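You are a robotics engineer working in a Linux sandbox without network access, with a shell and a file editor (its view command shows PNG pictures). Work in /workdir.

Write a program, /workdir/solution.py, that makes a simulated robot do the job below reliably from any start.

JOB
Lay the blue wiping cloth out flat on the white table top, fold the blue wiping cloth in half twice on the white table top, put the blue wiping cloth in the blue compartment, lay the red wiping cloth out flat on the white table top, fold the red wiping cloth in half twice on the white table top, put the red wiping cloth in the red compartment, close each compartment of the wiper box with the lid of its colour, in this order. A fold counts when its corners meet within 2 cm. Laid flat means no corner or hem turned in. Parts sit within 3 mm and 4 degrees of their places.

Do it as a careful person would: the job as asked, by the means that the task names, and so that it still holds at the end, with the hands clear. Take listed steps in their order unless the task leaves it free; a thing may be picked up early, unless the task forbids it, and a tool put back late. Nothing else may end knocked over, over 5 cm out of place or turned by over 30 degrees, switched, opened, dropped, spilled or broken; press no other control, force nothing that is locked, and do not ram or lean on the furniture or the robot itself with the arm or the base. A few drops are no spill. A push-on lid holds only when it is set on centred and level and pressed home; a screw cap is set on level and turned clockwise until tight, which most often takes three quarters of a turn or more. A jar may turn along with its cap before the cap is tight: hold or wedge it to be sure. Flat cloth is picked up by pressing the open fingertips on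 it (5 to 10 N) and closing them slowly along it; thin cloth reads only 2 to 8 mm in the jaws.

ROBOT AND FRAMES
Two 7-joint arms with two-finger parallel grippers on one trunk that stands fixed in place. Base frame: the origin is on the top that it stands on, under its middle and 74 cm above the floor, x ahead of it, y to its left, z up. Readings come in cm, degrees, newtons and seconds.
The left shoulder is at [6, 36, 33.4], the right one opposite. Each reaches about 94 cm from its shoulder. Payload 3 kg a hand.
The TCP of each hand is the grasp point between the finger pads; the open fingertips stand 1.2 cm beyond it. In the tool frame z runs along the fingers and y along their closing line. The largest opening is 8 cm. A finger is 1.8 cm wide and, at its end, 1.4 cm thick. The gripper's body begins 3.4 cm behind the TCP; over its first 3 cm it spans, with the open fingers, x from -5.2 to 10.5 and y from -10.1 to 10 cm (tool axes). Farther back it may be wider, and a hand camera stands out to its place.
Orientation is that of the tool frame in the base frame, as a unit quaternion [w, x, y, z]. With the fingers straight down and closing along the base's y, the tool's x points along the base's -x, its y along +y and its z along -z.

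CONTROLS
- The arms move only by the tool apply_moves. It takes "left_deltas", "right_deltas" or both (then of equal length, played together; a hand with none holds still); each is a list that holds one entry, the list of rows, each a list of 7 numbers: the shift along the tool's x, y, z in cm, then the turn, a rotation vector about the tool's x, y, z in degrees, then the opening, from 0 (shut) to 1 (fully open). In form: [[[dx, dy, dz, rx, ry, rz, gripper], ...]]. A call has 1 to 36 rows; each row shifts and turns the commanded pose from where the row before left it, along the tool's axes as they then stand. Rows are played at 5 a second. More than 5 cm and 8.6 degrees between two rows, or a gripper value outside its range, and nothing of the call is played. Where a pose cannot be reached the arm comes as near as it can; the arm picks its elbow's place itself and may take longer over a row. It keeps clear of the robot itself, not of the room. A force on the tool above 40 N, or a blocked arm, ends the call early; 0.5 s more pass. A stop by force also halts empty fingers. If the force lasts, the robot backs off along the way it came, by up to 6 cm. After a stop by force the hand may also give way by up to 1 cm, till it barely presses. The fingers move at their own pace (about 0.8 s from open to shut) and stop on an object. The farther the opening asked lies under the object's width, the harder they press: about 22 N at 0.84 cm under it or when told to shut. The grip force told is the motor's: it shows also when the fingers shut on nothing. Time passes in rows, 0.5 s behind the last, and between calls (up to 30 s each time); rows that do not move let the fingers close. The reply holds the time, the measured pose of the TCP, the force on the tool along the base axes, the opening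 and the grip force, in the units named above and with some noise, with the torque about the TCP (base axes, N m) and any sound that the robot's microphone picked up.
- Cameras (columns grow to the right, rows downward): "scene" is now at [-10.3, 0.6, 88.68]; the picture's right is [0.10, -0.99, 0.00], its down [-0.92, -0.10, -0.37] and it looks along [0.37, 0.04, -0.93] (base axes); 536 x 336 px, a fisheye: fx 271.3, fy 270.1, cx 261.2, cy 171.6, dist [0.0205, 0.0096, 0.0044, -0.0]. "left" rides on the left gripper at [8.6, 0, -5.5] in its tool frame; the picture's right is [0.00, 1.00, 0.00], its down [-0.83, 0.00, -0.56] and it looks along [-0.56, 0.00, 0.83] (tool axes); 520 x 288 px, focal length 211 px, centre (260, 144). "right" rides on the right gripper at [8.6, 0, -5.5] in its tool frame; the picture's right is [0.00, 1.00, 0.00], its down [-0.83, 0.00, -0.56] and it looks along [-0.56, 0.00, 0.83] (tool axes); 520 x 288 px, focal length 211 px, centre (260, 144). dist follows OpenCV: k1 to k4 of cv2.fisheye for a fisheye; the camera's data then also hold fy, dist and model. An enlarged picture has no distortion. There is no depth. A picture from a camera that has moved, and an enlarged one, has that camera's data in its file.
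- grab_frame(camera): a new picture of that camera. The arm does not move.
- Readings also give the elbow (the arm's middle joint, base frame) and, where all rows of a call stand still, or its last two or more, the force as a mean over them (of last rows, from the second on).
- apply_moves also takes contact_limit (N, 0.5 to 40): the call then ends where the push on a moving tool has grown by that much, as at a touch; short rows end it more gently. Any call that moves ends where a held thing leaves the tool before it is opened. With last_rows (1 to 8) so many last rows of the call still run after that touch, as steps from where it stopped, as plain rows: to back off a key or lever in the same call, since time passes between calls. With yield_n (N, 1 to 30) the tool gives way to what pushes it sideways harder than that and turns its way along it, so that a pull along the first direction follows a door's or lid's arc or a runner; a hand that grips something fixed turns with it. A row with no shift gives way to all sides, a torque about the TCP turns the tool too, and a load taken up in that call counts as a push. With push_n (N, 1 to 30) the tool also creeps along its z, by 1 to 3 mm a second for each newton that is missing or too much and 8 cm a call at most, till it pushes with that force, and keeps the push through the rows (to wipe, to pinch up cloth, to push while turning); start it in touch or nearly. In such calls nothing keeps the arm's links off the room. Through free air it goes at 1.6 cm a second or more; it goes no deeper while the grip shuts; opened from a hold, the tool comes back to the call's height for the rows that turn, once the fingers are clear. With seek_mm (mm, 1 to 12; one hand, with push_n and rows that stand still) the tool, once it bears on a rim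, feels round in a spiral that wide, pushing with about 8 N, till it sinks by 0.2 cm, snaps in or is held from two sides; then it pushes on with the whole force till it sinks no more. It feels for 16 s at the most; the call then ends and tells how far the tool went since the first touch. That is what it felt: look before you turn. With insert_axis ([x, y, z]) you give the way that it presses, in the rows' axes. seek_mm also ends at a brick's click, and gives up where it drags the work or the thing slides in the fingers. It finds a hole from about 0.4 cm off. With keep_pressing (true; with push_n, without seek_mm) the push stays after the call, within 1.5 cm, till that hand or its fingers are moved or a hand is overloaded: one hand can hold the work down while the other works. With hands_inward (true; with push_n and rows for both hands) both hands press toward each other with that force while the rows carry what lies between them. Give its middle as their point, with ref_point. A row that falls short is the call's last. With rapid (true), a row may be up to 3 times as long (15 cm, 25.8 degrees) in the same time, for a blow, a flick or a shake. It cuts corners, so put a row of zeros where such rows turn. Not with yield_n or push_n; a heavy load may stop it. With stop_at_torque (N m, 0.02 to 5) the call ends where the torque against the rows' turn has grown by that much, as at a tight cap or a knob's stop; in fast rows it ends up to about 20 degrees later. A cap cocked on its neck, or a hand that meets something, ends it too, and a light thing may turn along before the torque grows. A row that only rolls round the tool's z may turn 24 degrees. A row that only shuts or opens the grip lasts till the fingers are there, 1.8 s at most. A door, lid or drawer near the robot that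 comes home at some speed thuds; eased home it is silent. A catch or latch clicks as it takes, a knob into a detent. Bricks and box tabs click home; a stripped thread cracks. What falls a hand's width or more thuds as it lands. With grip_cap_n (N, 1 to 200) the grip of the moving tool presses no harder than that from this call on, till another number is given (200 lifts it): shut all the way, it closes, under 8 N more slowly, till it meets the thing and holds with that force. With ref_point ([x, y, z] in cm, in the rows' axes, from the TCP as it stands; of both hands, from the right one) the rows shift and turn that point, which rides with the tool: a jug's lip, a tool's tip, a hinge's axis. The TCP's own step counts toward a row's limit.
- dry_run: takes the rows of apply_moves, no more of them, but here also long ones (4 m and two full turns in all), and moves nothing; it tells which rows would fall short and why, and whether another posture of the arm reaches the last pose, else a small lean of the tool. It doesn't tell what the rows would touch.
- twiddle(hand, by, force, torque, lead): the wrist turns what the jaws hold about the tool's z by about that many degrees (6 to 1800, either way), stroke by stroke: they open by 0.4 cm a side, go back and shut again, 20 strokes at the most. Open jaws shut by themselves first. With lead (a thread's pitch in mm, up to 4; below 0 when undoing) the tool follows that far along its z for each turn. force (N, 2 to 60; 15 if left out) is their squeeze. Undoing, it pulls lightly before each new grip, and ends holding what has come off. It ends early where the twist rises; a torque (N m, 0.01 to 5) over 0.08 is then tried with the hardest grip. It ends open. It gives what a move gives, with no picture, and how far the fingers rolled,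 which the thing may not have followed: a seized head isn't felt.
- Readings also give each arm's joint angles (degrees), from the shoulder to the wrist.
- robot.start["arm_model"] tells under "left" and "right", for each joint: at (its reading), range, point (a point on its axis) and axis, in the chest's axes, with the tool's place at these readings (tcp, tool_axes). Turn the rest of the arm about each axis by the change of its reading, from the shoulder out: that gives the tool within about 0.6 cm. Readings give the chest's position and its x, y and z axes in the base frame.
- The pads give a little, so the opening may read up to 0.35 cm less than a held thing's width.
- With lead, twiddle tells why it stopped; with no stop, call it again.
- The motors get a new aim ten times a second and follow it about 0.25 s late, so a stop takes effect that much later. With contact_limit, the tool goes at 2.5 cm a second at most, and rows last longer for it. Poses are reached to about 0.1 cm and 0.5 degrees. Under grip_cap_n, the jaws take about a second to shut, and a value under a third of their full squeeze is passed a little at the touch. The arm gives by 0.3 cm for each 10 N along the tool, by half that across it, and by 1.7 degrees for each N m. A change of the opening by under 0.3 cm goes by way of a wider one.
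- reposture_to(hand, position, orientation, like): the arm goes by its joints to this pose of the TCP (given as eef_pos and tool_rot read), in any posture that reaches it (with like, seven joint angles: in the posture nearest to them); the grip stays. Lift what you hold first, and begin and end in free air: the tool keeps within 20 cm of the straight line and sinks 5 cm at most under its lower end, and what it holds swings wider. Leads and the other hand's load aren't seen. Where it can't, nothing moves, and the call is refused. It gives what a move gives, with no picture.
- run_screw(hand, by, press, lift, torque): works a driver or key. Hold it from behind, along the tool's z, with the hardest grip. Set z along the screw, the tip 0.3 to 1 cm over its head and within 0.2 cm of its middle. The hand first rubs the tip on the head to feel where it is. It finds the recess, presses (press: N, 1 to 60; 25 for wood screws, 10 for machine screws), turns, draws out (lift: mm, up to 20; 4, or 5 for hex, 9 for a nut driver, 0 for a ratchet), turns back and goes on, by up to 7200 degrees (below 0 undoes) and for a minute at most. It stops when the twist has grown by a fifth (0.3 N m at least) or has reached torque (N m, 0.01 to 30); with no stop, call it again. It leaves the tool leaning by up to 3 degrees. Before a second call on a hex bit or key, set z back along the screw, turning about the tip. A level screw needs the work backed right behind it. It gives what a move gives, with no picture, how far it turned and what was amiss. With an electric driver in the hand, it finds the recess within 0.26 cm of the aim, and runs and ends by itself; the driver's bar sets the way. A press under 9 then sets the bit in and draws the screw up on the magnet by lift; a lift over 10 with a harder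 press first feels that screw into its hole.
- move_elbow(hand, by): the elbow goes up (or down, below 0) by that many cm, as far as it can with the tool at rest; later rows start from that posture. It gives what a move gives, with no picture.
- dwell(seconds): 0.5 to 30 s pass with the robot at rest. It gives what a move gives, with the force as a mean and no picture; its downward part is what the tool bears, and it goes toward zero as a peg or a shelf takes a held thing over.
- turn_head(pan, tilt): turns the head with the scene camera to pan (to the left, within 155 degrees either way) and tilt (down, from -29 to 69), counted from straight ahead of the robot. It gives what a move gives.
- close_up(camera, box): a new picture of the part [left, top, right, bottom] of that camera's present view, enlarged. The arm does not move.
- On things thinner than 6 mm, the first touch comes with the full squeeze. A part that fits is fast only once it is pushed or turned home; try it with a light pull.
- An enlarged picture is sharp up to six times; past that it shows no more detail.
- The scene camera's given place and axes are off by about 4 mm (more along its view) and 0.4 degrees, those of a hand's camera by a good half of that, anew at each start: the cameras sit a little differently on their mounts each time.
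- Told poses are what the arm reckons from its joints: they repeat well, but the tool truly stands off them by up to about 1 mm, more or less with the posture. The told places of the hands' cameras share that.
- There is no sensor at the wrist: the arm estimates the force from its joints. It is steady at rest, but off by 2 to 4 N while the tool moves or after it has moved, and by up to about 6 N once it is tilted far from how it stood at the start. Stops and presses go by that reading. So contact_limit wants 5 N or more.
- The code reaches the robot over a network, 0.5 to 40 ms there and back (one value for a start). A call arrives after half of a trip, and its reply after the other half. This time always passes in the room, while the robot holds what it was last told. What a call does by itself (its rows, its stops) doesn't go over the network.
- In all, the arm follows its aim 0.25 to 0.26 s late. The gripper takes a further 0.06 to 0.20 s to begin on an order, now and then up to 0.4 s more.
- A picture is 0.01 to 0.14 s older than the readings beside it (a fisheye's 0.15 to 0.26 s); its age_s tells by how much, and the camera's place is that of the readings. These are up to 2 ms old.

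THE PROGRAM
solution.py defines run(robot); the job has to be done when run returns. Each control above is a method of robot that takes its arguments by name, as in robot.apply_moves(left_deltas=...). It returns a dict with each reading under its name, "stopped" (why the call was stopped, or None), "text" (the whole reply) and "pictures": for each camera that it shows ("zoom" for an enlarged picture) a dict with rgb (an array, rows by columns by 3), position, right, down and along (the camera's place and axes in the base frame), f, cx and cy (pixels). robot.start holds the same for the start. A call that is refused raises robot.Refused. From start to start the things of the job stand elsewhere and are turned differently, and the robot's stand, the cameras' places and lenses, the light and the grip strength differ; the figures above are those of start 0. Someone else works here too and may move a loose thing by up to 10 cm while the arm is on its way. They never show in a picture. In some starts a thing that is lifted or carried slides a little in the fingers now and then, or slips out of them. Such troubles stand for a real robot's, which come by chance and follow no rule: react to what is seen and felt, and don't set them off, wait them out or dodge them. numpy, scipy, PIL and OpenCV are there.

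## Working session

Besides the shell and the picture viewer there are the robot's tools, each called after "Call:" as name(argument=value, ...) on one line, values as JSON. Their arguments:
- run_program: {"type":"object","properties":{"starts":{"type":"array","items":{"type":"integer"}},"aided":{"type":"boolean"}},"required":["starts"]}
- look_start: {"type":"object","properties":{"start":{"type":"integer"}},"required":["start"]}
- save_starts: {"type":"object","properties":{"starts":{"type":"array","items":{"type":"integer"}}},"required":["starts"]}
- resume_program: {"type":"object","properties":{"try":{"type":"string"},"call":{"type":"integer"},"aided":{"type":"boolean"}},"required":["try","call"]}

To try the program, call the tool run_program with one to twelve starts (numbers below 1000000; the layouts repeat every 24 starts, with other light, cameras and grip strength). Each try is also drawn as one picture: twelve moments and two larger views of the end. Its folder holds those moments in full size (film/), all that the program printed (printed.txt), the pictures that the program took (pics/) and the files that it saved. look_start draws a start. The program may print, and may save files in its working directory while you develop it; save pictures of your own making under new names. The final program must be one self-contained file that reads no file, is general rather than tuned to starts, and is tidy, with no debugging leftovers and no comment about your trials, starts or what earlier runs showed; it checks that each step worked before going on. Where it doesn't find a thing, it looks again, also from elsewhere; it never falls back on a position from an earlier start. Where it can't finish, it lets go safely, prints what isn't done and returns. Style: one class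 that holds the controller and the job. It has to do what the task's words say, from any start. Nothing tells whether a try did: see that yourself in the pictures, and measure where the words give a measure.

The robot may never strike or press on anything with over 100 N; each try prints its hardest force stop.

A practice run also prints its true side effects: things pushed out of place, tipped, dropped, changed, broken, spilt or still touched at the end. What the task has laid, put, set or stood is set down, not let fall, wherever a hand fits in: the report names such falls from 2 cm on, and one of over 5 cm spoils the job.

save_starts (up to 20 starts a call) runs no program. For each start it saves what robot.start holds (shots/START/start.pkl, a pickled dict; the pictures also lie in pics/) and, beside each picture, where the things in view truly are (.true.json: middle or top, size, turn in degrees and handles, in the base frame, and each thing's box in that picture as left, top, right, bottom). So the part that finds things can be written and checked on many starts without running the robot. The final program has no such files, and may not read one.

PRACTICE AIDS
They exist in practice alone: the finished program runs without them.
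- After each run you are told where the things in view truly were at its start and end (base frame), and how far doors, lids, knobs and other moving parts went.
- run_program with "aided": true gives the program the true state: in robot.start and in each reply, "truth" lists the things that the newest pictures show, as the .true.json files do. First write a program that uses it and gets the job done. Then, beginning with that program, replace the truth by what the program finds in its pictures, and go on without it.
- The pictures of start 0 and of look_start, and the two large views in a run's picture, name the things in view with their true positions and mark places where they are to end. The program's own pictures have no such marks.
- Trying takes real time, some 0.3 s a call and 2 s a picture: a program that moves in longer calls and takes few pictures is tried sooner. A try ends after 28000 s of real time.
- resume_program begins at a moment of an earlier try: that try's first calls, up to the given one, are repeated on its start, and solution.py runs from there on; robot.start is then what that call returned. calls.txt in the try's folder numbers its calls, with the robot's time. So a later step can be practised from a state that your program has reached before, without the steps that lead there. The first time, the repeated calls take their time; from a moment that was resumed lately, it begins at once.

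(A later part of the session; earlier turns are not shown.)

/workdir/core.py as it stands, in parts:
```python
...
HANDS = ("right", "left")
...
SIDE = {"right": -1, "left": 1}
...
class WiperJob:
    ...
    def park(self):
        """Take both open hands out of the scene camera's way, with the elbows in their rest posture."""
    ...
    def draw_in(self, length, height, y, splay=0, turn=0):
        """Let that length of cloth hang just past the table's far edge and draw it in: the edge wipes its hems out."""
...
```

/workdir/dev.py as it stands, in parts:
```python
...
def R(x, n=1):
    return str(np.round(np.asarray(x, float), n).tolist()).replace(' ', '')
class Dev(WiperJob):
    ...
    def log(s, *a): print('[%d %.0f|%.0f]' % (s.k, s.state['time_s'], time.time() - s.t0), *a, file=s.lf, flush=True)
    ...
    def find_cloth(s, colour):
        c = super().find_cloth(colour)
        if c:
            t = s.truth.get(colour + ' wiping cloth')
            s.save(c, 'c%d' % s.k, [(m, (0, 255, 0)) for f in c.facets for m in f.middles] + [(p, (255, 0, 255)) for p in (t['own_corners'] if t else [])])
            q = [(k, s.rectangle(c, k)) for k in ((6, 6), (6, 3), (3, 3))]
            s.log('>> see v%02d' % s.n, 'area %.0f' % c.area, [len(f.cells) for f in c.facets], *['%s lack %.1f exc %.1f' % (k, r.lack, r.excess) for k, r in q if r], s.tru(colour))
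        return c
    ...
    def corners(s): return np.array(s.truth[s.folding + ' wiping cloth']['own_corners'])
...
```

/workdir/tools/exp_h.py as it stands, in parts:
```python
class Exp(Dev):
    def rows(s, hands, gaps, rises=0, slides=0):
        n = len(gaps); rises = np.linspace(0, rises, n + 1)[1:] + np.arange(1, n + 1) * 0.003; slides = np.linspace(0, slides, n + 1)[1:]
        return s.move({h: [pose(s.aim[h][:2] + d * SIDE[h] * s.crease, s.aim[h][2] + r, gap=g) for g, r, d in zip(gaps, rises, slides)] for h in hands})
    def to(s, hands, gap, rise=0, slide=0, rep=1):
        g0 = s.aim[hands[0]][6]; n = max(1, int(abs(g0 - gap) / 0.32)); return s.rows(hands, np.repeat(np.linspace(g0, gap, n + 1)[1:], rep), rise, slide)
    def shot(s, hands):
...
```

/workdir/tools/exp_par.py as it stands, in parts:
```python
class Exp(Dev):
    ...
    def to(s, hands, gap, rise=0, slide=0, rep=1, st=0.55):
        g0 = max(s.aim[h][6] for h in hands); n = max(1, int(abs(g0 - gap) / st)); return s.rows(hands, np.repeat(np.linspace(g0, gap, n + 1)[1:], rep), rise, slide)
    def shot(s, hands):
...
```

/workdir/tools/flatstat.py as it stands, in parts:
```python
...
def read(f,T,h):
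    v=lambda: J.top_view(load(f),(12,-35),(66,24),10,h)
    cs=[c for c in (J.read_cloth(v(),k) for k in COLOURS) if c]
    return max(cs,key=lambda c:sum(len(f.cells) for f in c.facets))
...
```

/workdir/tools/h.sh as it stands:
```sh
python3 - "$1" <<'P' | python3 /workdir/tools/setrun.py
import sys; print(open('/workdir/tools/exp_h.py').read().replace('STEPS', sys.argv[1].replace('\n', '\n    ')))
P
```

```bash
cd /workdir; cat tools/setrun.py; cat tools/par.py; cat tools/f2stat.py; cat tools/hang.py; cat tools/ed.py; cat tools/sm.py; ls runs | tail -12; sed -n 1,40p tools/exp_page.py
```

```text
import sys; sys.path.insert(0,'/workdir/tools'); from ed import *
d=Src('/workdir/dev.py'); d.t=d.t[:d.t.index('class Exp' if 'class Exp' in d.t else 'def run(robot)')]+sys.stdin.read(); d.save()
import sys,glob,cv2,numpy as np
rows=[]
for d in sorted(sum((glob.glob(f'/workdir/runs/{r}_*') for r in sys.argv[1:]),[])):
    for l in open(d+'/log.txt'):
        t=l.split()
        if '>> trial' in l: rows.append([t[5],d.split('start')[1]+'.'+t[4],d+'/t%s.png'%t[4]])
        if '> aim' in l: rows[-1]+=['aim',t[4]]
        if '> T' in l: rows[-1]+=['|',*t[5:8]]
rows=sorted(r for r in rows if len(r)>16); ims=[]
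for r in rows:
    print(*r[:2],*r[3:]); im=cv2.imread(r[2]); cv2.putText(im,r[0]+' '+r[1],(3,14),0,.5,(0,0,255),2); ims.append(im)
W=max(i.shape[1] for i in ims); n=1900//W; ims=[np.pad(i,((0,3),(0,W+6-i.shape[1]),(0,0))) for i in ims]; ims+=[ims[0]*0]*(-len(ims)%n)
R=[np.hstack(ims[i:i+n]) for i in range(0,len(ims),n)]
for k in range(0,len(R),7): cv2.imwrite('/workdir/view/p%d.png'%(k//7),np.vstack(R[k:k+7]))
import sys,glob,re,json,numpy as np
np.set_printoptions(precision=1,suppress=True,linewidth=200)
R=lambda x:str(np.round(np.array(x,float),1).tolist()).replace(' ','')
rows=[]
for d in sorted(sum((glob.glob(f'/workdir/runs/{r}_*') for r in sys.argv[1:]),[])):
    L=open(d+'/log.txt').read().split('\n')
    for i,l in enumerate(L):
        if '>> fold2' not in l: continue
        o=[d.split('start')[1]+'@'+l.split()[0][1:],'/'.join(l.split()[4:])]; w=0
        for m in L[i+1:]:
            if '> shut' in m: t=m.split(); o+=['|',t[5],t[6],t[8]]; w=float(t[6]); side=t[10]
            if '> hang' in m: t=m.split(); o+=['s'+side,'| hang',t[4],t[5]]
            if '>> see' in m:
                c=np.array(json.loads(m.split()[-1])); c=c[np.argsort(-c[:,2])]; c[:,:2]-=c[:,:2].mean(0)
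                o+=['all',re.search(r'all (\S+)',m)[1],R(c)]; break
        rows.append((w,' '.join(o)))
for w,r in sorted(rows): print(r)
import sys,glob,re,json,numpy as np
R=lambda x:str(np.round(np.array(x,float),1).tolist()).replace(' ','')
rows=[]
for d in sorted(sum((glob.glob(f'/workdir/runs/{r}_*') for r in sys.argv[2:]),[])):
    L=open(d+'/log.txt').read().split('\n')
    for i,l in enumerate(L):
        if '>> fold'+sys.argv[1] not in l: continue
        o=[d.split('/')[-1].replace('start','')+'@'+l.split()[0][1:],'/'.join(l.split()[4:])]; P={}; a=None
        c0=np.array(json.loads([m for m in L[:i] if '>> see' in m][-1].split()[-1]))
        for m in L[i+1:]:
            t=m.split()
            if ' app ' in m: P[t[3]]=np.array(json.loads(t[4]))
            if '> ev jam' in m: o+=['JAM']
            if '> drawn' in m: side=np.array(json.loads(t[4])); order=np.lexsort((-c0[:,2],side>0)) if sys.argv[1]=='2' else np.lexsort((c0[:,1],side>0))
            if '> hang' in m:
                c=np.array(json.loads(t[-1]))[order]; near=[min(P.values(),key=lambda p:abs(p[1]-q[1])) if sys.argv[1]=='1' else P['l'] for q in c]
                o+=[t[4],t[5],'in',R(14.9-np.hypot(*(c-near)[:,[0,2]].T)),'y',R((c-near)[:,1])]
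            if '>> see' in m:
                c=np.array(json.loads(t[-1]))[order]; c[:,:2]-=c[:,:2].mean(0); a=np.linalg.norm(c[:,None,:2]-c[:,:2],axis=2).max()
                if sys.argv[1]=='2': o+=['xy %.1f'%a,'x',R(c[:,0]),'y',R(c[:,1]),'z',R(c[:,2])]
                else: a=float(re.search(r'pair (\S+)',m)[1]); o+=[str(a)]
                break
        if a is not None: rows.append((a,' '.join(o)))
for w,r in sorted(rows): print(r)
import re
class Src:
    def __init__(s,f='/workdir/core.py'): s.f=f; s.t=open(f).read()
    def rep(s,a,b):
        assert s.t.count(a)==1,(s.t.count(a),a); s.t=s.t.replace(a,b)
    def span(s,name):
        m=re.search(r'(    @\w+\n)?    def %s\(.*?\n(?=\n(    @|    def |    # ---|\n)|\Z)'%name,s.t,re.S); assert m,name; return m.span()
    def method(s,name,text):
        a,b=s.span(name); s.t=s.t[:a]+(text.strip('\n')+'\n'+s.t[b:] if text else s.t[b+1:])
    def after(s,name,text):
        a,b=s.span(name); s.t=s.t[:b]+'\n'+text.strip('\n')+'\n'+s.t[b:]
    def save(s):
        open(s.f,'w').write(s.t); t=open('/workdir/core.py').read()+open('/workdir/dev.py').read(); compile(t,'solution.py','exec'); open('/workdir/solution.py','w').write(t)
#!/usr/bin/env python3
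# sm.py RUN [starts]: one compact line of events per start
import sys,glob,re
run=sys.argv[1]
for d in sorted(glob.glob(f'/workdir/runs/{run}_*'),key=lambda d:int(d.split('start')[1])):
    if len(sys.argv)>2 and d.split('start')[1] not in sys.argv[2:]: continue
    o=[]
    for l in open(d+'/log.txt'):
        if '>> see' in l:
            v=re.search(r'v(\d+) area (\d+)',l); m=re.search(r'\((\d), (\d)\) lack (\S+) exc (\S+)',l); t=re.search(r'pair (\S+) all (\S+)',l)
            if m and m[2]=='6': o.append(f'{v[1]}:F{m[3]}')
            elif m and float(m[3])<3: o.append(f"{v[1]}:{'S' if m[1]=='6' else 'P'}{m[3]}/{m[4]}"+(f"({t[1] if m[1]=='6' else t[2]})" if t else ''))
            else: o.append(str(round(int(v[2])/8.4)))
        elif '>> pinch' in l:
            w=re.findall(r' w(\S+)',l); k='H' if len(w)==2 else l.split()[5]
            o.append((k if 'True' in l else k+'x')+('['+','.join(x.lstrip('0') for x in w)+']' if o and o[-1].startswith('fold2') else ''))
        elif '>> fold' in l: o.append('_'.join(l.split()[3:]))
        elif '>> stroke' in l: o.append('st')
        elif '>> fetch' in l: o.append('FETCH')
        elif '>> inbox' in l or '>> pad' in l: t=re.search(r'all (\S+)',l); o.append(('BOX' if 'inbox' in l else 'PAD')+l.split()[4][0]+(f'({t[1]})' if t else '')+('@'+l.split()[1].split('|')[0] if 'inbox' in l else ''))
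        elif 'STOP' in l: o.append('!'+('force' if 'force' in l else 'left' if 'left the' in l else 'block' if 'block' in l else 'touch')+l.split()[0][1:])
        elif '>> !' in l: o.append('!'+('reach' if 'reach' in l else 'snd')+l.split()[0][1:])
        elif 'REFUSED' in l: o.append('!REF')
        elif '>> ev' in l: o.append('_'.join(l.split()[4:]))
    print(d.split('start')[1]+':',' '.join(o))
061_start1023
061_start2403
061_start2409
061_start2410
061_start2411
061_start2415
061_start2417
061_start2427
061_start2433
061_start2441
062_start3
063_start3
def run(robot):
    P = dict(gap=3.6, inside=2.8, reach=(5.4, 6.4), over=0, lean=25, endz=2.9, sweep=2.6, dirn=1); P.update(PARAMS)
    s = Dev(robot); s.park(); s.survey(); col = P.get('col', 'blue'); c = s.find_cloth(col); q = s.rectangle(c, (6, 3))
    crease = q.axes[1] * np.sign(q.axes[1][1]); L = -across(crease) * P['dirn']
    C = lambda: np.array(s.truth[col + ' wiping cloth']['own_corners'])
    c0 = C(); far = c0[np.argsort(c0[:, :2] @ L)[2:]].mean(0)[:2]
    rel = lambda: R(np.c_[(C()[:, :2] - far) @ L, (C()[:, :2] - far) @ crease, C()[:, 2]])
    def look(h='right'):
        z = s.call('close_up', camera=h, box=[150, 100, 370, 288])['pictures']['zoom']
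        s.n += 1; cv2.imwrite('z%02d.png' % s.n, z['rgb'][::-1, ::-1, ::-1]); s.log('>>', s.width('right'), s.width('left'), rel())
    splay = 18; end = q.middle - 14.7 * L
    side = {h: P['reach'][h == 'left'] * SIDE[h] * crease for h in HANDS}
    g = {h: s.grasp_pose(h, end + side[h] + (P['inside'] - P['gap'] / 2) * L, L, bearing(crease) - 90 - 90 * SIDE[h], splay * SIDE[h] * crease - P.get('tip', 0) * L, P['gap']) for h in HANDS}
    s.travel(g); sh = np.mean([s.cloth_shift(h, c)[1] for h in HANDS], 0); end = end + sh
    s.move({h: [pose(g[h][:2] + sh, 5), pose(z=2.45)] for h in HANDS}, step=3)
    s.press(HANDS, P.get('F', 8))
    s.move({h: [pose(end + side[h] + P['inside'] * L, s.aim[h][2] - P['gap'] / 2 * np.radians(P.get('tip', 0)), gap=0)] for h in HANDS}, step=0.25); look()
    path = lambda pts: {h: [pose(end + side[h] + a * L, z, lean=l * L + splay * SIDE[h] * crease, gap=gp) for a, z, l, gp in pts] for h in HANDS}
    a0, a1 = P['inside'], 29.4 - P['inside'] + P['over']; ln = P['lean']
    s.move(path([(a0, 2.5, 0, 0), (6, 7, 0, 0), (11, 10, 5, 0), (16, 11, 10, 0)]), step=2); look()
    s.move(path([(21, 9, 20, 0), (a1 - 1.5, 5.5, ln, 0), (a1, P['endz'], ln, 0)]), step=1.5); look()
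    s.move(path([(a1 + 0.5, P['endz'] + 0.3, ln, 3.2)]), step=0.3, hold=1); look()
    s.move(path([(a1 + 3, P['sweep'] + 0.2, 10, 3.2), (a1 + 7, P['sweep'], 0, 3.2)]), step=1.2); look()
    s.park(); s.find_cloth(col); s.log('>>', rel())
```

```bash
cd /workdir; python3 tools/hang.py 2 04{0,1,2,3,4,5,6,7,8,9} 05{0,1,2,3,4,5,6,7,8,9} 2>&1 | cut -c1-230 | head -40; cat tools/exp_h.py | tail -16
```

```text
057_2420@206 5.4/3.2/0.25 0.41 0.43 in [0.2,-0.3,0.2,-0.5] y [1.3,0.9,1.1,0.8] xy 1.0 x [0.1,0.2,-0.6,0.3] y [0.1,-0.1,0.2,-0.3] z [1.1,0.7,0.1,0.1]
057_2423@150 5.4/3.2/0.25 0.36 0.43 in [0.9,-0.4,0.4,-0.2] y [1.6,1.3,1.8,0.8] xy 1.1 x [-0.1,0.4,-0.5,0.2] y [-0.0,0.1,0.4,-0.4] z [1.9,1.2,0.1,0.9]
051_1014@126 5.4/2/0.1 0.28 0.28 in [1.0,0.6,1.1,-0.1] y [1.8,1.5,1.8,1.9] xy 1.1 x [0.0,0.4,-0.7,0.3] y [-0.2,-0.0,0.2,0.0] z [1.9,1.0,0.1,0.4]
057_2409@267 5.4/3.2/0.25 0.34 0.39 in [0.2,-0.3,0.4,-0.2] y [1.0,1.2,1.4,0.4] xy 1.2 x [0.1,0.4,-0.7,0.3] y [-0.2,0.1,0.3,-0.3] z [0.7,0.5,0.1,0.3]
057_2416@141 5.4/3.45/0.18 0.35 0.42 in [1.0,-0.3,0.0,0.0] y [1.5,1.2,1.5,0.8] xy 1.2 x [-0.0,0.4,-0.4,0.2] y [0.0,0.1,0.4,-0.6] z [0.4,0.1,0.1,0.1]
051_1022@129 5.4/2/0.1 0.4 0.25 in [0.7,0.2,0.8,-0.1] y [1.0,0.1,-0.8,-0.7] xy 1.2 x [-0.1,0.5,-0.6,0.1] y [0.5,0.2,-0.2,-0.6] z [1.7,1.3,0.1,0.2]
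051_1009@215 5.4/2/0.5 0.38 0.45 in [0.4,-0.3,0.2,-0.3] y [0.6,0.9,1.7,1.1] xy 1.2 x [-0.1,0.3,-0.5,0.3] y [0.0,-0.4,0.5,-0.2] z [0.9,0.3,0.1,0.1]
057_2416@271 5.4/3.45/0.18 0.42 0.24 in [1.1,0.3,0.6,-0.1] y [1.4,1.6,1.6,0.8] xy 1.2 x [0.0,0.6,-0.6,0.0] y [0.0,0.0,0.2,-0.2] z [0.9,0.6,0.1,0.4]
051_1013@116 5.4/2/0.5 0.35 0.3 in [0.6,-0.3,0.1,0.3] y [1.6,1.3,0.7,0.7] xy 1.3 x [0.2,0.7,-0.6,-0.3] y [0.1,0.1,-0.0,-0.2] z [0.5,0.4,0.1,0.2]
051_1014@245 5.4/2/0.5 0.31 0.34 in [1.3,-0.6,0.2,-0.1] y [1.3,0.7,0.4,0.1] xy 1.8 x [-0.9,0.8,-0.2,0.4] y [0.6,0.1,-0.1,-0.5] z [0.4,0.6,0.1,0.4]
044_3@6  0.33 0.48 in [0.8,-0.1,1.7,0.0] y [0.9,0.4,2.4,0.9] xy 1.9 x [0.1,0.5,-0.9,0.5] y [-0.2,-0.5,0.8,-0.2] z [1.1,0.8,0.1,0.1]
052_3@6 5.4/2/0.8 0.36 0.42 in [1.6,-0.0,1.6,0.4] y [1.8,0.6,1.6,0.5] xy 1.9 x [-0.5,0.7,-0.8,0.6] y [0.8,-0.1,0.2,-0.8] z [0.9,0.5,0.1,0.1]
049_3@6 5.4/2/6.1 0.33 0.54 in [0.5,-0.1,1.1,0.1] y [1.1,0.9,2.1,1.0] xy 1.9 x [0.2,0.4,-1.1,0.5] y [-0.2,-0.3,0.8,-0.3] z [1.1,0.7,0.1,0.1]
051_1012@88 5.4/2/0.1 0.37 0.26 in [1.4,-0.5,0.5,0.8] y [1.9,1.1,1.7,1.5] xy 2.0 x [0.0,1.1,-0.7,-0.5] y [-0.2,-0.5,0.3,0.2] z [0.8,0.1,0.1,0.2]
051_1009@89 5.4/2/0.1 0.42 0.81 in [2.1,-0.2,0.5,0.1] y [2.8,1.0,1.8,0.9] xy 2.0 x [-0.6,1.0,-0.4,0.0] y [0.5,-0.7,0.3,-0.0] z [0.4,0.3,0.1,0.4]
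040_3@97 5.6 0.33 0.39 in [0.9,0.1,2.3,0.2] y [1.2,0.6,1.5,-0.8] xy 2.1 x [-0.1,0.4,-0.9,0.5] y [0.6,0.4,0.2,-1.2] z [0.8,0.5,0.1,0.1]
040_18@216 5.2 0.25 0.8 in [1.7,0.2,0.8,-0.1] y [2.4,1.8,0.8,1.2] xy 2.1 x [-0.9,0.4,-0.1,0.6] y [1.0,0.0,-0.5,-0.6] z [1.0,0.7,0.2,0.5]
040_7@101 5.2 0.23 0.38 in [2.2,-0.1,0.4,0.2] y [2.9,1.6,0.3,1.2] xy 2.1 x [-1.2,0.7,-0.1,0.5] y [0.8,0.0,-0.3,-0.5] z [0.5,0.2,0.1,0.2]
040_21@100 5.2 0.3 0.34 in [2.1,0.0,1.1,-0.2] y [1.2,1.2,1.3,0.3] xy 2.1 x [-0.9,0.9,-1.0,1.0] y [-0.1,0.2,0.4,-0.6] z [2.1,0.7,0.7,0.3]
040_12@128 5.2 0.32 0.83 in [1.7,-0.4,0.5,-0.3] y [2.0,1.7,1.9,1.2] xy 2.2 x [-1.1,0.7,-0.2,0.7] y [0.7,-0.0,-0.1,-0.5] z [1.4,0.9,0.4,0.4]
057_2400@292 5.4/3.2/0.25 0.29 0.24 in [0.3,-0.6,1.7,-0.4] y [1.3,0.9,1.3,1.3] xy 2.3 x [0.3,0.8,-1.4,0.3] y [-0.1,-0.3,0.4,-0.1] z [0.6,0.2,0.1,0.1]
051_1019@201 5.4/2/0.5 0.46 0.34 in [1.3,-0.4,1.2,1.1] y [1.4,0.8,0.8,-0.2] xy 2.5 x [-0.1,1.4,-1.1,-0.2] y [0.7,0.3,-0.0,-0.9] z [0.3,0.1,0.1,0.1]
040_2@222 5.2 0.25 0.4 in [2.3,0.1,1.9,0.3] y [1.5,1.5,2.5,1.5] xy 2.6 x [-1.3,1.2,-0.6,0.7] y [0.3,-0.4,0.5,-0.3] z [0.3,0.8,0.1,0.7]
057_2423@272 5.4/3.2/0.25 0.43 0.29 in [1.3,0.2,0.7,-1.1] y [-0.2,-1.8,1.0,-0.2] xy 2.7 x [-0.6,0.4,-0.8,0.8] y [0.0,-1.3,1.1,0.1] z [0.4,0.3,0.1,0.1]
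051_1021@338 5.4/2/0.5 0.38 0.34 in [0.2,-0.5,1.5,-0.6] y [0.4,0.4,1.5,0.6] xy 2.7 x [0.3,0.8,-1.6,0.6] y [-0.2,-0.5,0.8,-0.0] z [0.6,0.2,0.2,0.1]
051_1022@234 5.4/2/0.5 0.32 0.3 in [1.1,0.9,0.7,-1.5] y [0.8,0.3,1.1,0.5] xy 2.8 x [-0.6,-0.5,-0.6,1.8] y [-0.0,-0.2,0.9,-0.5] z [0.7,0.5,0.6,0.2]
051_1019@95 5.4/2/0.5 0.23 0.76 in [2.3,-0.7,0.9,-0.7] y [2.3,0.9,1.8,0.8] xy 3.0 x [-1.5,0.9,-0.4,1.0] y [0.9,-0.3,0.1,-0.8] z [0.5,0.7,0.2,0.6]
040_7@276 5.6 0.68 0.34 in [2.0,1.9,0.9,-1.2] y [1.2,0.5,0.6,-0.6] xy 3.0 x [-1.0,-0.8,0.1,1.8] y [0.4,0.1,0.2,-0.8] z [1.7,0.4,0.1,1.1]
051_1018@87 5.4/2/0.1 0.37 0.34 in [1.5,1.7,0.2,-1.7] y [3.0,2.9,1.2,0.4] xy 3.5 x [-0.6,-1.0,-0.1,1.7] y [1.0,0.9,-0.5,-1.3] z [0.4,0.1,0.1,0.4]
057_2400@112 5.4/3.2/0.25 0.34 0.91 in [1.9,1.1,-0.0,-1.7] y [0.6,0.3,0.1,-1.3] xy 3.7 x [-1.4,-0.8,0.3,2.0] y [0.5,0.2,0.2,-1.0] z [1.0,0.9,0.7,0.3]
051_1002@152 5.4/2/0.1 0.34 0.48 in [0.5,0.0,2.9,-0.4] y [1.1,0.7,2.9,1.0] xy 3.7 x [0.5,0.9,-2.3,0.9] y [-0.3,-0.6,1.3,-0.4] z [0.9,0.9,0.2,0.1]
051_1002@327 5.4/2/0.1 1.16 0.27 in [1.1,-0.9,0.9,-1.3] y [0.3,-2.0,0.0,-0.8] xy 3.7 x [-0.8,1.2,-1.5,1.2] y [0.7,-1.6,1.0,-0.1] z [1.0,0.4,0.9,0.6]
057_2409@110 5.4/3.45/0.18 0.32 0.64 in [2.7,1.6,0.4,-1.3] y [2.8,1.7,1.0,-0.8] xy 3.9 x [-0.8,-0.7,-0.0,1.7] y [1.2,0.8,-0.2,-1.8] z [0.1,0.1,0.2,0.7]
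051_1010@235 5.4/2/0.1 0.38 0.96 in [0.2,-1.4,2.0,1.4] y [0.4,-0.6,1.9,1.8] xy 4.4 x [0.8,1.9,-1.5,-1.1] y [-0.8,-1.5,1.3,1.1] z [0.3,0.1,0.1,0.7]
057_2412@86 5.4/3.2/0.25 0.35 0.47 in [2.0,1.6,-1.1,-1.5] y [2.7,2.3,-1.1,-0.9] xy 4.6 x [-1.3,-1.0,0.9,1.4] y [1.8,1.5,-1.5,-1.9] z [0.2,0.1,0.2,0.4]
057_2403@106 5.4/3.45/0.18 0.29 0.65 in [1.0,-1.7,1.9,1.4] y [1.2,-1.3,2.5,1.9] xy 5.0 x [-0.1,2.2,-1.4,-0.8] y [-0.0,-2.1,1.3,0.9] z [0.7,0.1,0.1,0.7]
040_0@119 5.6 0.4 0.37 in [0.6,-1.7,2.1,1.5] y [-0.3,-0.9,1.1,0.9] xy 5.2 x [0.7,2.4,-2.0,-1.1] y [-0.9,-1.4,1.3,0.9] z [0.1,0.1,0.1,0.2]
057_2421@216 5.4/3.45/0.18 0.34 0.65 in [2.7,1.2,0.7,-1.6] y [3.3,1.8,0.5,-1.4] xy 5.3 x [-1.4,-0.5,-0.0,2.0] y [1.8,0.9,-0.4,-2.4] z [1.3,0.6,0.1,0.5]
040_4@225 4.8 0.28 0.23 in [0.2,-2.7,0.4,-3.3] y [0.5,-4.4,0.5,-3.6] xy 6.7 x [-2.0,1.8,-1.8,2.1] y [2.9,-2.5,1.9,-2.4] z [0.1,0.8,0.1,0.2]
057_2419@198 5.4/3.45/0.18 0.36 0.24 in [0.3,-3.1,0.2,-3.1] y [1.2,-4.9,0.2,-3.4] xy 6.7 x [-1.5,2.1,-2.2,1.7] y [2.4,-3.0,2.2,-1.8] z [0.3,0.7,0.1,0.1]
        s.log('> T', name, s.width('right'), s.width('left'), R(D @ across(s.crease)), R(D @ s.crease))
def run(robot):
    s = Exp(robot); s.park(); s.survey(); col = 'blue'; rng = np.random.default_rng()
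    s.folding = col; s.c0 = c0 = s.corners(); s.crease = crease = heading(41.3); L = across(crease); mid = np.array([41.1, -2.9]) + rng.uniform(-.12, .12, 2)
    s.order = order = np.lexsort((-c0[:, 2], (c0[:, :2] - mid) @ L > 0)); Lh, Rh = ['left'], ['right']; z0 = {}
    def begin(gap, splay=16, reach=(6.1, 6.1), off=0, F=10):
        s.splay = splay
        g = {h: s.grasp_pose(h, mid + r * SIDE[h] * crease + off * (h == 'left') * L, L, bearing(crease) - 90 - 90 * SIDE[h], splay * SIDE[h] * crease, gap) for h, r in zip(HANDS, reach)}
        s.travel(g); s.move({h: [pose(z=4.4), pose(z=2.4)] for h in HANDS}, step=3, hold=1)
        s.press({h: g[h][:2] for h in HANDS}, 1.6, F); z0.update({h: s.position(h)[2] for h in HANDS})
    def up(r, l, step=0.5): s.move({h: [pose(z=z0[h] + u)] for h, u in zip(HANDS, (r, l)) if u is not None}, step=step)
    def hang():
        dz = s.aim['right'][2] - s.aim['left'][2]
        s.move({h: [pose(z=s.aim[h][2] + 15)] for h in HANDS}, step=2, hold=3); s.shot(HANDS); c = s.corners()[order] - s.position('left')
        s.log('>> in', s.width('right'), s.width('left'), R(14.9 - np.hypot(c[:, :2] @ L, c[:, 2])), 'y', R(c[:, :2] @ crease))
    STEPS
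```

```bash
cd /workdir; python3 - <<'E'
t=open('tools/exp_h.py').read()
t=t.replace("splay * SIDE[h] * crease, gap) for h, r in zip(HANDS, reach)}","splay * SIDE[h] * crease, gp) for h, r, gp in zip(HANDS, reach, np.broadcast_to(gap, 2))}")
t=t.replace("s.aim[h][2] + r, gap=g)","s.aim[h][2] + r, gap=min(g, s.aim[h][6]) if gaps[-1] <= gaps[0] else g)").replace("g0 = s.aim[hands[0]][6]","g0 = max(s.aim[h][6] for h in hands)")
t=t.replace("    STEPS","""    def lay():
        s.draw_in(13, 3, s.lane, s.splay); s.park(); s.find_cloth(col); c = s.corners()[order]; c[:, :2] -= c[:, :2].mean(0); s.log('>> res', R(c.T))
    STEPS""")
open('tools/exp_h.py','w').write(t)
E
bash tools/h.sh "begin((5.2,8)); s.look('press'); s.to(HANDS,5); s.look('5'); s.to(HANDS,3); s.look('3'); s.to(HANDS,1.8); s.look('1.8'); s.to(HANDS,1.0); s.look('1.0'); s.to(HANDS,0,0.4); s.look('shut'); up(1.5,1.5); s.look('up'); hang(); lay()"
```

```text
(no output)
```

Call:
resume_program(try="040_start3", call=97, aided=true)

```text
start 3: the program ran to its end; ended at 246 s after 29 calls; force stops 0; side effects: none; picture: runs/064_start3/film.png
truly, at the start (base frame, cm): blue wiping cloth middle [48.5, -15.3, 1.8], its own corners [[47.1, -16.9, 0.1], [41.3, -9.3, 3.0], [44.9, -18.1, 5.2], [58.4, -21.1, 0.1]], 25% lying open; white table top top [19.5, 11.0, 0.0], turned 90.0 degrees; blue compartment top [48.3, 39.0, 0.4], turned 90.0 degrees; red wiping cloth middle [22.5, -16.7, 1.5], its own corners [[23.2, -27.4, 0.1], [26.2, -18.1, 0.1], [31.3, -6.5, 0.1], [14.7, -11.4, 0.1]], 32% lying open; red compartment top [28.7, 39.0, 0.4], turned 90.0 degrees; blue lid middle [14.7, 65.6, 1.8], turned 129.0 degrees; red lid middle [48.7, 61.6, 1.8], turned 94.0 degrees
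truly, at the end (base frame, cm): blue wiping cloth middle [50.4, -3.7, 0.6], its own corners [[58.0, 3.4, 0.4], [56.5, 4.5, 0.5], [56.3, 3.5, 0.1], [57.0, 2.4, 0.3]], 27% lying open; white table top top [19.5, 11.0, 0.0], turned 90.0 degrees; blue compartment top [48.3, 39.0, 0.4], turned 90.0 degrees; red wiping cloth middle [47.6, -47.1, 2.2], its own corners [[45.8, -52.2, 0.1], [52.6, -44.9, 0.1], [56.3, -51.2, 0.5], [48.3, -45.9, 0.2]], 19% lying open; red compartment top [28.7, 39.0, 0.4], turned 90.0 degrees; blue lid middle [14.7, 65.6, 1.8], turned 129.0 degrees; red lid middle [48.7, 61.6, 1.8], turned 94.0 degrees; wiper box middle [38.5, 39.0, 2.5], turned 90.0 degrees
```

```bash
cd /workdir; grep -E "> T|>> in|>> res" runs/064_start3/log.txt
```

```text
[7 213|16] > T press 5.19 8.01 [-0.1,-0.1,-0.2,-0.1] [-0.1,0.1,0.2,0.3]
[9 218|35] > T 5 4.77 4.86 [1.5,1.5,-2.0,-1.9] [1.0,1.0,1.5,1.5]
[11 222|46] > T 3 2.91 2.85 [2.5,2.4,-3.0,-2.9] [1.1,1.2,1.6,1.6]
[13 225|60] > T 1.8 1.65 1.65 [3.0,3.1,-3.5,-3.4] [1.1,1.1,1.6,1.6]
[15 227|67] > T 1.0 1.02 1.02 [3.2,3.3,-3.9,-3.8] [0.9,1.0,1.6,1.6]
[17 228|73] > T shut 0.3 0.45 [3.2,3.2,-4.6,-4.0] [0.9,0.9,1.7,1.5]
[19 229|78] > T up 0.3 0.39 [3.4,3.3,-5.9,-4.0] [1.1,1.2,2.5,2.0]
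[22 232|90] >> in 0.3 0.39 [2.8,1.5,2.2,1.7] y [2.5,1.8,1.4,0.5]
[29 246|132] >> res [[-0.5,1.0,-0.7,0.0],[1.0,-0.1,0.0,-1.1],[0.5,0.4,0.1,0.3]]
```

View /workdir/runs/064_start3/shots.png

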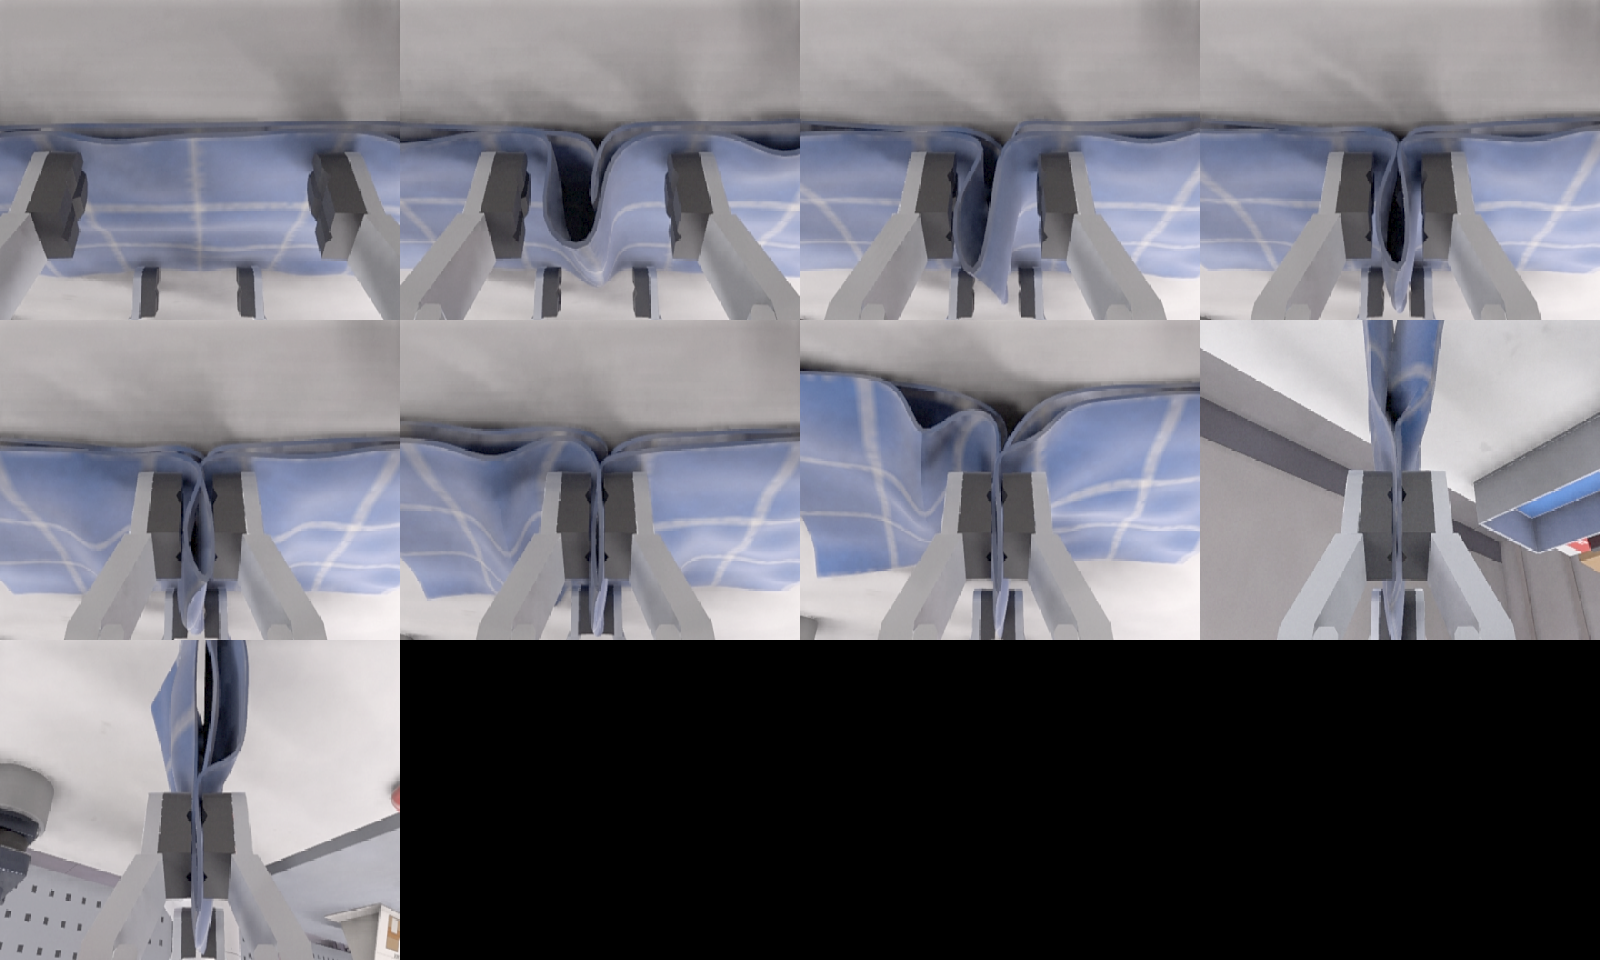

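```bash
cd /workdir; bash tools/h.sh "begin((8,8)); s.to(HANDS,5); s.look('5',HANDS); s.to(HANDS,3); s.look('3',HANDS); s.to(HANDS,1.0); s.look('1.0',HANDS); s.to(HANDS,0,0.1); s.look('shut',HANDS); up(1.5,1.5); s.look('up',HANDS); hang(); lay()"
```

```text
(no output)
```

Call:
resume_program(try="040_start3", call=97, aided=true)

```text
start 3: the program ran to its end; ended at 253 s after 35 calls; force stops 0; side effects: none; picture: runs/065_start3/film.png
truly, at the start (base frame, cm): blue wiping cloth middle [48.5, -15.3, 1.8], its own corners [[47.1, -16.9, 0.1], [41.3, -9.3, 3.0], [44.9, -18.1, 5.2], [58.4, -21.1, 0.1]], 25% lying open; white table top top [19.5, 11.0, 0.0], turned 90.0 degrees; blue compartment top [48.3, 39.0, 0.4], turned 90.0 degrees; red wiping cloth middle [22.5, -16.7, 1.5], its own corners [[23.2, -27.4, 0.1], [26.2, -18.1, 0.1], [31.3, -6.5, 0.1], [14.7, -11.4, 0.1]], 32% lying open; red compartment top [28.7, 39.0, 0.4], turned 90.0 degrees; blue lid middle [14.7, 65.6, 1.8], turned 129.0 degrees; red lid middle [48.7, 61.6, 1.8], turned 94.0 degrees
truly, at the end (base frame, cm): blue wiping cloth middle [50.0, -4.0, 0.4], its own corners [[57.8, 2.2, 0.6], [56.7, 3.1, 1.0], [56.3, 3.3, 0.1], [57.8, 2.0, 0.1]], 27% lying open; white table top top [19.5, 11.0, 0.0], turned 90.0 degrees; blue compartment top [48.3, 39.0, 0.4], turned 90.0 degrees; red wiping cloth middle [47.6, -47.1, 2.2], its own corners [[45.8, -52.2, 0.1], [52.6, -44.9, 0.1], [56.3, -51.2, 0.5], [48.3, -45.9, 0.2]], 19% lying open; red compartment top [28.7, 39.0, 0.4], turned 90.0 degrees; blue lid middle [14.7, 65.6, 1.8], turned 129.0 degrees; red lid middle [48.7, 61.6, 1.8], turned 94.0 degrees; wiper box middle [38.5, 39.0, 2.5],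 turned 90.0 degrees
```

```bash
cd /workdir; grep -E "> T|>> in|>> res|STOP" runs/065_start3/log.txt
```

```text
[13 220|43] > T 5 5.28 5.25 [1.3,1.4,-1.7,-1.6] [0.1,0.1,0.4,0.5]
[16 224|57] > T 3 3.33 2.85 [2.3,2.4,-2.7,-2.7] [0.1,0.2,0.5,0.5]
[17 227|68] >> STOP stopped in row 6 (right hand): the held thing left the tool; the commanded pose is now the
[19 227|70] > T 1.0 0.93 1.26 [2.5,2.5,-2.7,-2.6] [-0.4,-0.3,0.5,0.5]
[22 233|92] > T shut 0.42 0.45 [2.7,2.6,-3.1,-2.6] [-0.2,-0.4,0.6,0.4]
[25 234|98] > T up 0.42 0.45 [3.0,2.8,-3.4,-2.9] [-0.3,-0.5,0.6,0.4]
[28 237|110] >> in 0.42 0.45 [2.4,0.6,1.6,0.8] y [1.1,-0.3,0.9,-0.2]
[35 253|156] >> res [[-0.5,0.6,-0.9,0.6],[0.4,-0.5,0.6,-0.7],[1.0,0.6,0.1,0.1]]
```

View /workdir/runs/065_start3/shots.png

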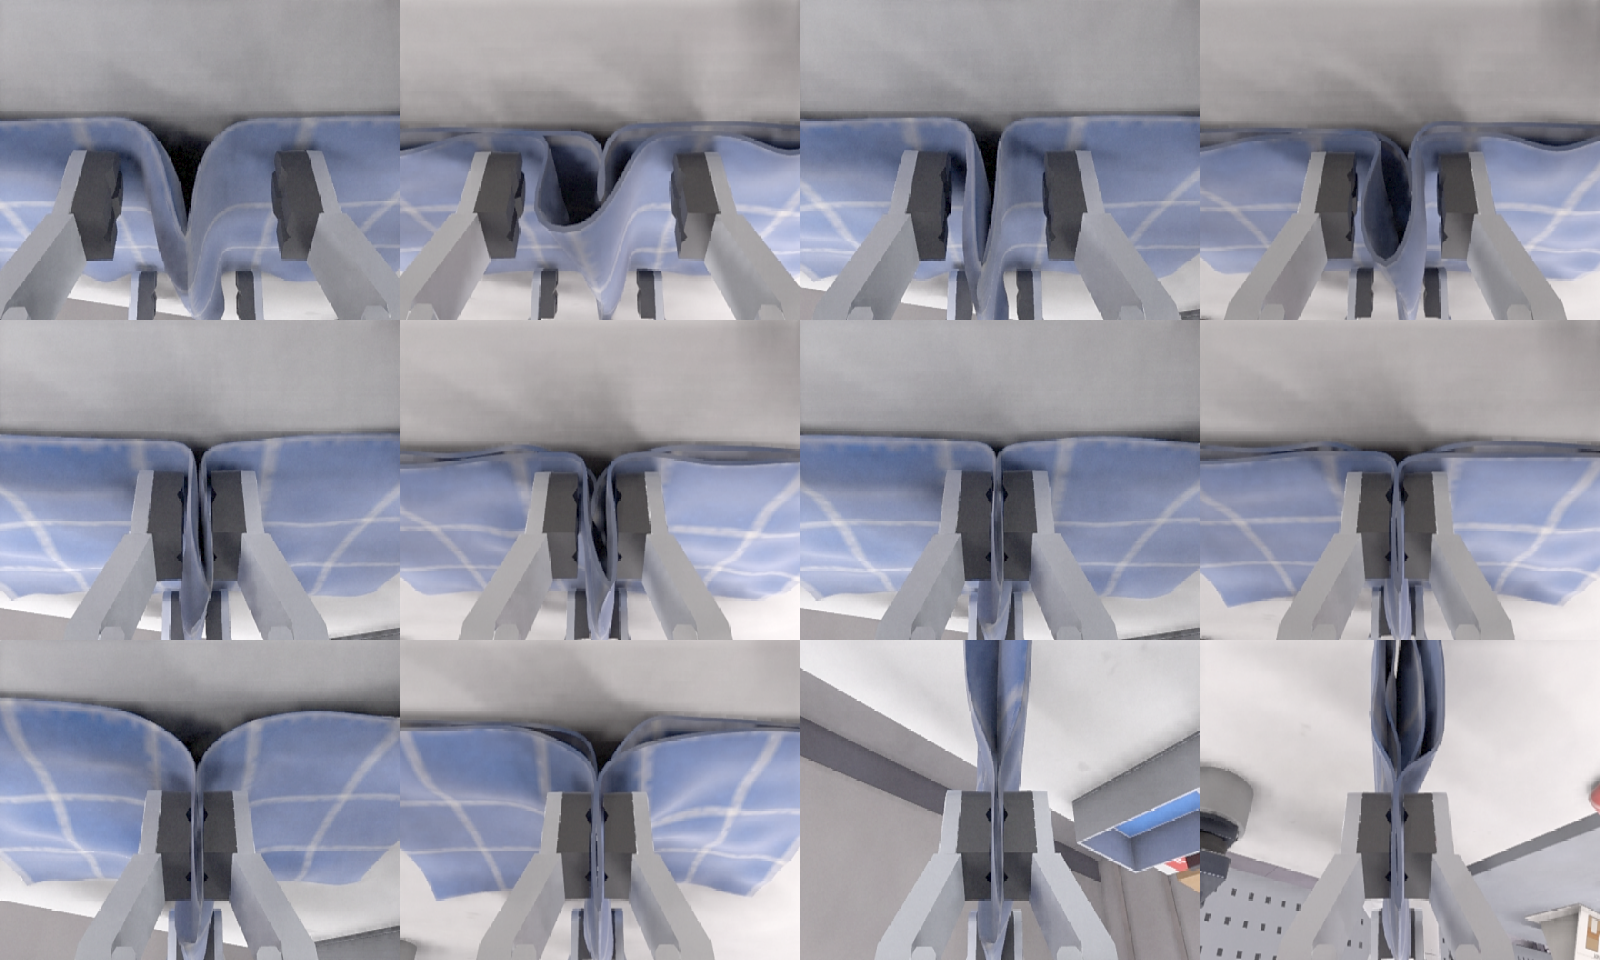

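```bash
cd /workdir; sed -i 's/ + np.arange(1, n + 1) \* 0.003//; s#/ 0.32))#/ 0.5))#' tools/exp_h.py; head -8 tools/exp_h.py; bash tools/h.sh "begin((8,8)); s.to(HANDS,1.6); s.look('1.6'); up(None,.15); s.to(Lh,3.2); s.look('back'); s.press({h: s.aim[h][:2].copy() for h in Lh},1.6,10); s.look('press'); s.to(Lh,1.6); s.look('1.6'); s.to(HANDS,0); s.look('shut'); up(1.5,1.5); s.look('up'); hang(); lay()"
```

```text
class Exp(Dev):
    def rows(s, hands, gaps, rises=0, slides=0):
        n = len(gaps); rises = np.linspace(0, rises, n + 1)[1:]; slides = np.linspace(0, slides, n + 1)[1:]
        return s.move({h: [pose(s.aim[h][:2] + d * SIDE[h] * s.crease, s.aim[h][2] + r, gap=min(g, s.aim[h][6]) if gaps[-1] <= gaps[0] else g) for g, r, d in zip(gaps, rises, slides)] for h in hands})
    def to(s, hands, gap, rise=0, slide=0, rep=1):
        g0 = max(s.aim[h][6] for h in hands); n = max(1, int(abs(g0 - gap) / 0.5)); return s.rows(hands, np.repeat(np.linspace(g0, gap, n + 1)[1:], rep), rise, slide)
    def shot(s, hands):
        s.shots += tuple(cv2.resize(s.call('close_up', camera=h, box=[160, 128, 360, 288])['pictures']['zoom']['rgb'], (400, 320), interpolation=cv2.INTER_AREA) for h in hands)
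```

Call:
resume_program(try="040_start3", call=97, aided=true)

```text
start 3: the program ran to its end; ended at 252 s after 31 calls; force stops 0; side effects: none; picture: runs/066_start3/film.png
truly, at the start (base frame, cm): blue wiping cloth middle [48.5, -15.3, 1.8], its own corners [[47.1, -16.9, 0.1], [41.3, -9.3, 3.0], [44.9, -18.1, 5.2], [58.4, -21.1, 0.1]], 25% lying open; white table top top [19.5, 11.0, 0.0], turned 90.0 degrees; blue compartment top [48.3, 39.0, 0.4], turned 90.0 degrees; red wiping cloth middle [22.5, -16.7, 1.5], its own corners [[23.2, -27.4, 0.1], [26.2, -18.1, 0.1], [31.3, -6.5, 0.1], [14.7, -11.4, 0.1]], 32% lying open; red compartment top [28.7, 39.0, 0.4], turned 90.0 degrees; blue lid middle [14.7, 65.6, 1.8], turned 129.0 degrees; red lid middle [48.7, 61.6, 1.8], turned 94.0 degrees
truly, at the end (base frame, cm): blue wiping cloth middle [49.6, -3.7, 0.4], its own corners [[57.0, 2.9, 0.5], [56.8, 3.1, 1.0], [56.1, 3.5, 0.1], [56.1, 3.2, 0.3]], 26% lying open; white table top top [19.5, 11.0, 0.0], turned 90.0 degrees; blue compartment top [48.3, 39.0, 0.4], turned 90.0 degrees; red wiping cloth middle [47.6, -47.1, 2.2], its own corners [[45.8, -52.2, 0.1], [52.6, -44.9, 0.1], [56.3, -51.2, 0.5], [48.3, -45.9, 0.2]], 19% lying open; red compartment top [28.7, 39.0, 0.4], turned 90.0 degrees; blue lid middle [14.7, 65.6, 1.8], turned 129.0 degrees; red lid middle [48.7, 61.6, 1.8], turned 94.0 degrees; wiper box middle [38.5, 39.0, 2.5], turned 90.0 degrees
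```

```bash
cd /workdir; grep -E "> T|>> in|>> res|STOP" runs/066_start3/log.txt;  bash tools/h.sh "begin((8,8)); s.to(HANDS,1.0); s.look('1.0'); s.to(HANDS,0); s.look('shut'); up(1.5,1.5); hang(); lay()"
```

```text
[8 223|49] > T 1.6 1.53 1.62 [3.1,3.2,-3.7,-3.4] [-0.1,0.0,0.5,0.4]
[11 225|55] > T back 1.53 3.24 [2.7,2.7,-2.6,-2.5] [-0.3,-0.2,-0.2,-0.2]
[14 226|61] > T press 1.53 3.24 [2.7,2.7,-2.6,-2.5] [-0.3,-0.3,-0.2,-0.2]
[16 229|69] > T 1.6 1.53 1.62 [3.3,3.3,-3.6,-3.4] [0.1,0.1,0.4,0.5]
[18 231|79] > T shut 0.39 0.48 [3.3,3.3,-3.6,-3.4] [-0.1,-0.0,0.7,0.6]
[20 232|88] > T up 0.39 0.45 [3.3,3.4,-3.4,-3.2] [-0.1,-0.1,0.6,0.5]
[23 235|103] >> in 0.39 0.45 [2.0,1.6,1.7,2.1] y [1.2,1.1,1.0,1.0]
[31 252|152] >> res [[0.3,0.5,-0.4,-0.4],[-0.1,-0.3,0.3,0.0],[1.0,0.5,0.1,0.3]]
```

Call:
resume_program(try="040_start3", call=97, aided=true)

```text
start 3: the program ran to its end; ended at 254 s after 21 calls; force stops 0; side effects: none; picture: runs/067_start3/film.png
truly, at the start (base frame, cm): blue wiping cloth middle [48.5, -15.3, 1.8], its own corners [[47.1, -16.9, 0.1], [41.3, -9.3, 3.0], [44.9, -18.1, 5.2], [58.4, -21.1, 0.1]], 25% lying open; white table top top [19.5, 11.0, 0.0], turned 90.0 degrees; blue compartment top [48.3, 39.0, 0.4], turned 90.0 degrees; red wiping cloth middle [22.5, -16.7, 1.5], its own corners [[23.2, -27.4, 0.1], [26.2, -18.1, 0.1], [31.3, -6.5, 0.1], [14.7, -11.4, 0.1]], 32% lying open; red compartment top [28.7, 39.0, 0.4], turned 90.0 degrees; blue lid middle [14.7, 65.6, 1.8], turned 129.0 degrees; red lid middle [48.7, 61.6, 1.8], turned 94.0 degrees
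truly, at the end (base frame, cm): blue wiping cloth middle [47.0, -5.4, 0.7], its own corners [[56.0, -1.0, 0.4], [55.5, -0.3, 0.9], [55.1, -0.6, 0.1], [56.5, -3.5, 0.1]], 26% lying open; white table top top [19.5, 11.0, 0.0], turned 90.0 degrees; blue compartment top [48.3, 39.0, 0.4], turned 90.0 degrees; red wiping cloth middle [47.6, -47.1, 2.2], its own corners [[45.8, -52.2, 0.1], [52.6, -44.9, 0.1], [56.3, -51.2, 0.5], [48.3, -45.9, 0.2]], 19% lying open; red compartment top [28.7, 39.0, 0.4], turned 90.0 degrees; blue lid middle [14.7, 65.6, 1.8], turned 129.0 degrees; red lid middle [48.7, 61.6, 1.8], turned 94.0 degrees; wiper box middle [38.5, 39.0, 2.5], turned 90.0 degrees
```

```bash
cd /workdir; grep -E "> T|>> in|>> res|STOP" runs/067_start3/log.txt; grep " app l" runs/066_start3/log.txt | cut -c1-75 | head -14
```

```text
[8 223|42] > T 1.0 1.14 1.32 [3.0,3.0,-4.3,-3.6] [-0.2,0.0,0.6,0.3]
[10 234|79] > T shut 0.42 0.51 [3.3,3.4,-5.3,-4.0] [-0.0,0.1,1.2,0.6]
[14 238|97] >> in 0.42 0.33 [2.5,1.5,2.3,0.5] y [1.2,0.7,0.2,-1.4]
[21 254|139] >> res [[-0.3,0.2,-0.7,0.7],[1.0,0.4,0.8,-2.2],[0.9,0.4,0.1,0.1]]
[1 206|1] app l [46.99,61.99,17.02] F [1.0,-0.0,1.0] w 3.99 q [-30,5,-2,140
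[3 210|6] app l [45.44,1.03,9.63] F [3.0,1.0,1.0] w 8.01 q [6,25,32,130,5,3
[4 211|8] app l [45.47,1.14,2.0] F [1.0,-2.0,1.0] w 8.01 q [10,36,27,127,-0
[5 212|11] app l [45.56,1.05,1.72] F [0.0,-1.0,3.0] w 8.01 q [10,36,26,127,
[6 213|14] app l [45.63,1.03,1.67] F [-0.0,-1.0,6.0] w 8.01 q [10,36,26,127
[7 223|47] app l [45.64,1.02,1.67] F [1.0,-2.0,6.0] w 1.62 q [10,36,26,127,
[9 224|51] app l [45.52,1.0,1.86] F [2.0,-0.0,-0.0] w 1.62 q [10,36,27,127,
[10 225|55] app l [45.52,1.0,1.85] F [1.0,-0.0,-0.0] w 3.24 q [10,36,27,127
[12 226|58] app l [45.63,1.09,1.7] F [0.0,-2.0,2.0] w 3.24 q [10,36,27,127,
[13 226|60] app l [45.65,1.06,1.66] F [-0.0,-2.0,6.0] w 3.24 q [10,36,26,12
[15 229|68] app l [45.7,1.02,1.67] F [2.0,-1.0,8.0] w 1.62 q [10,36,26,127,
[17 231|79] app l [45.71,0.98,1.7] F [-0.0,0.0,9.0] w 0.48 q [10,36,27,127,
[19 232|86] app l [45.57,1.06,3.19] F [0.0,-1.0,-1.0] w 0.45 q [9,34,28,128
[21 235|101] app l [45.53,0.95,18.2] F [0.0,-3.0,1.0] w 0.45 q [-0,14,38,12
```

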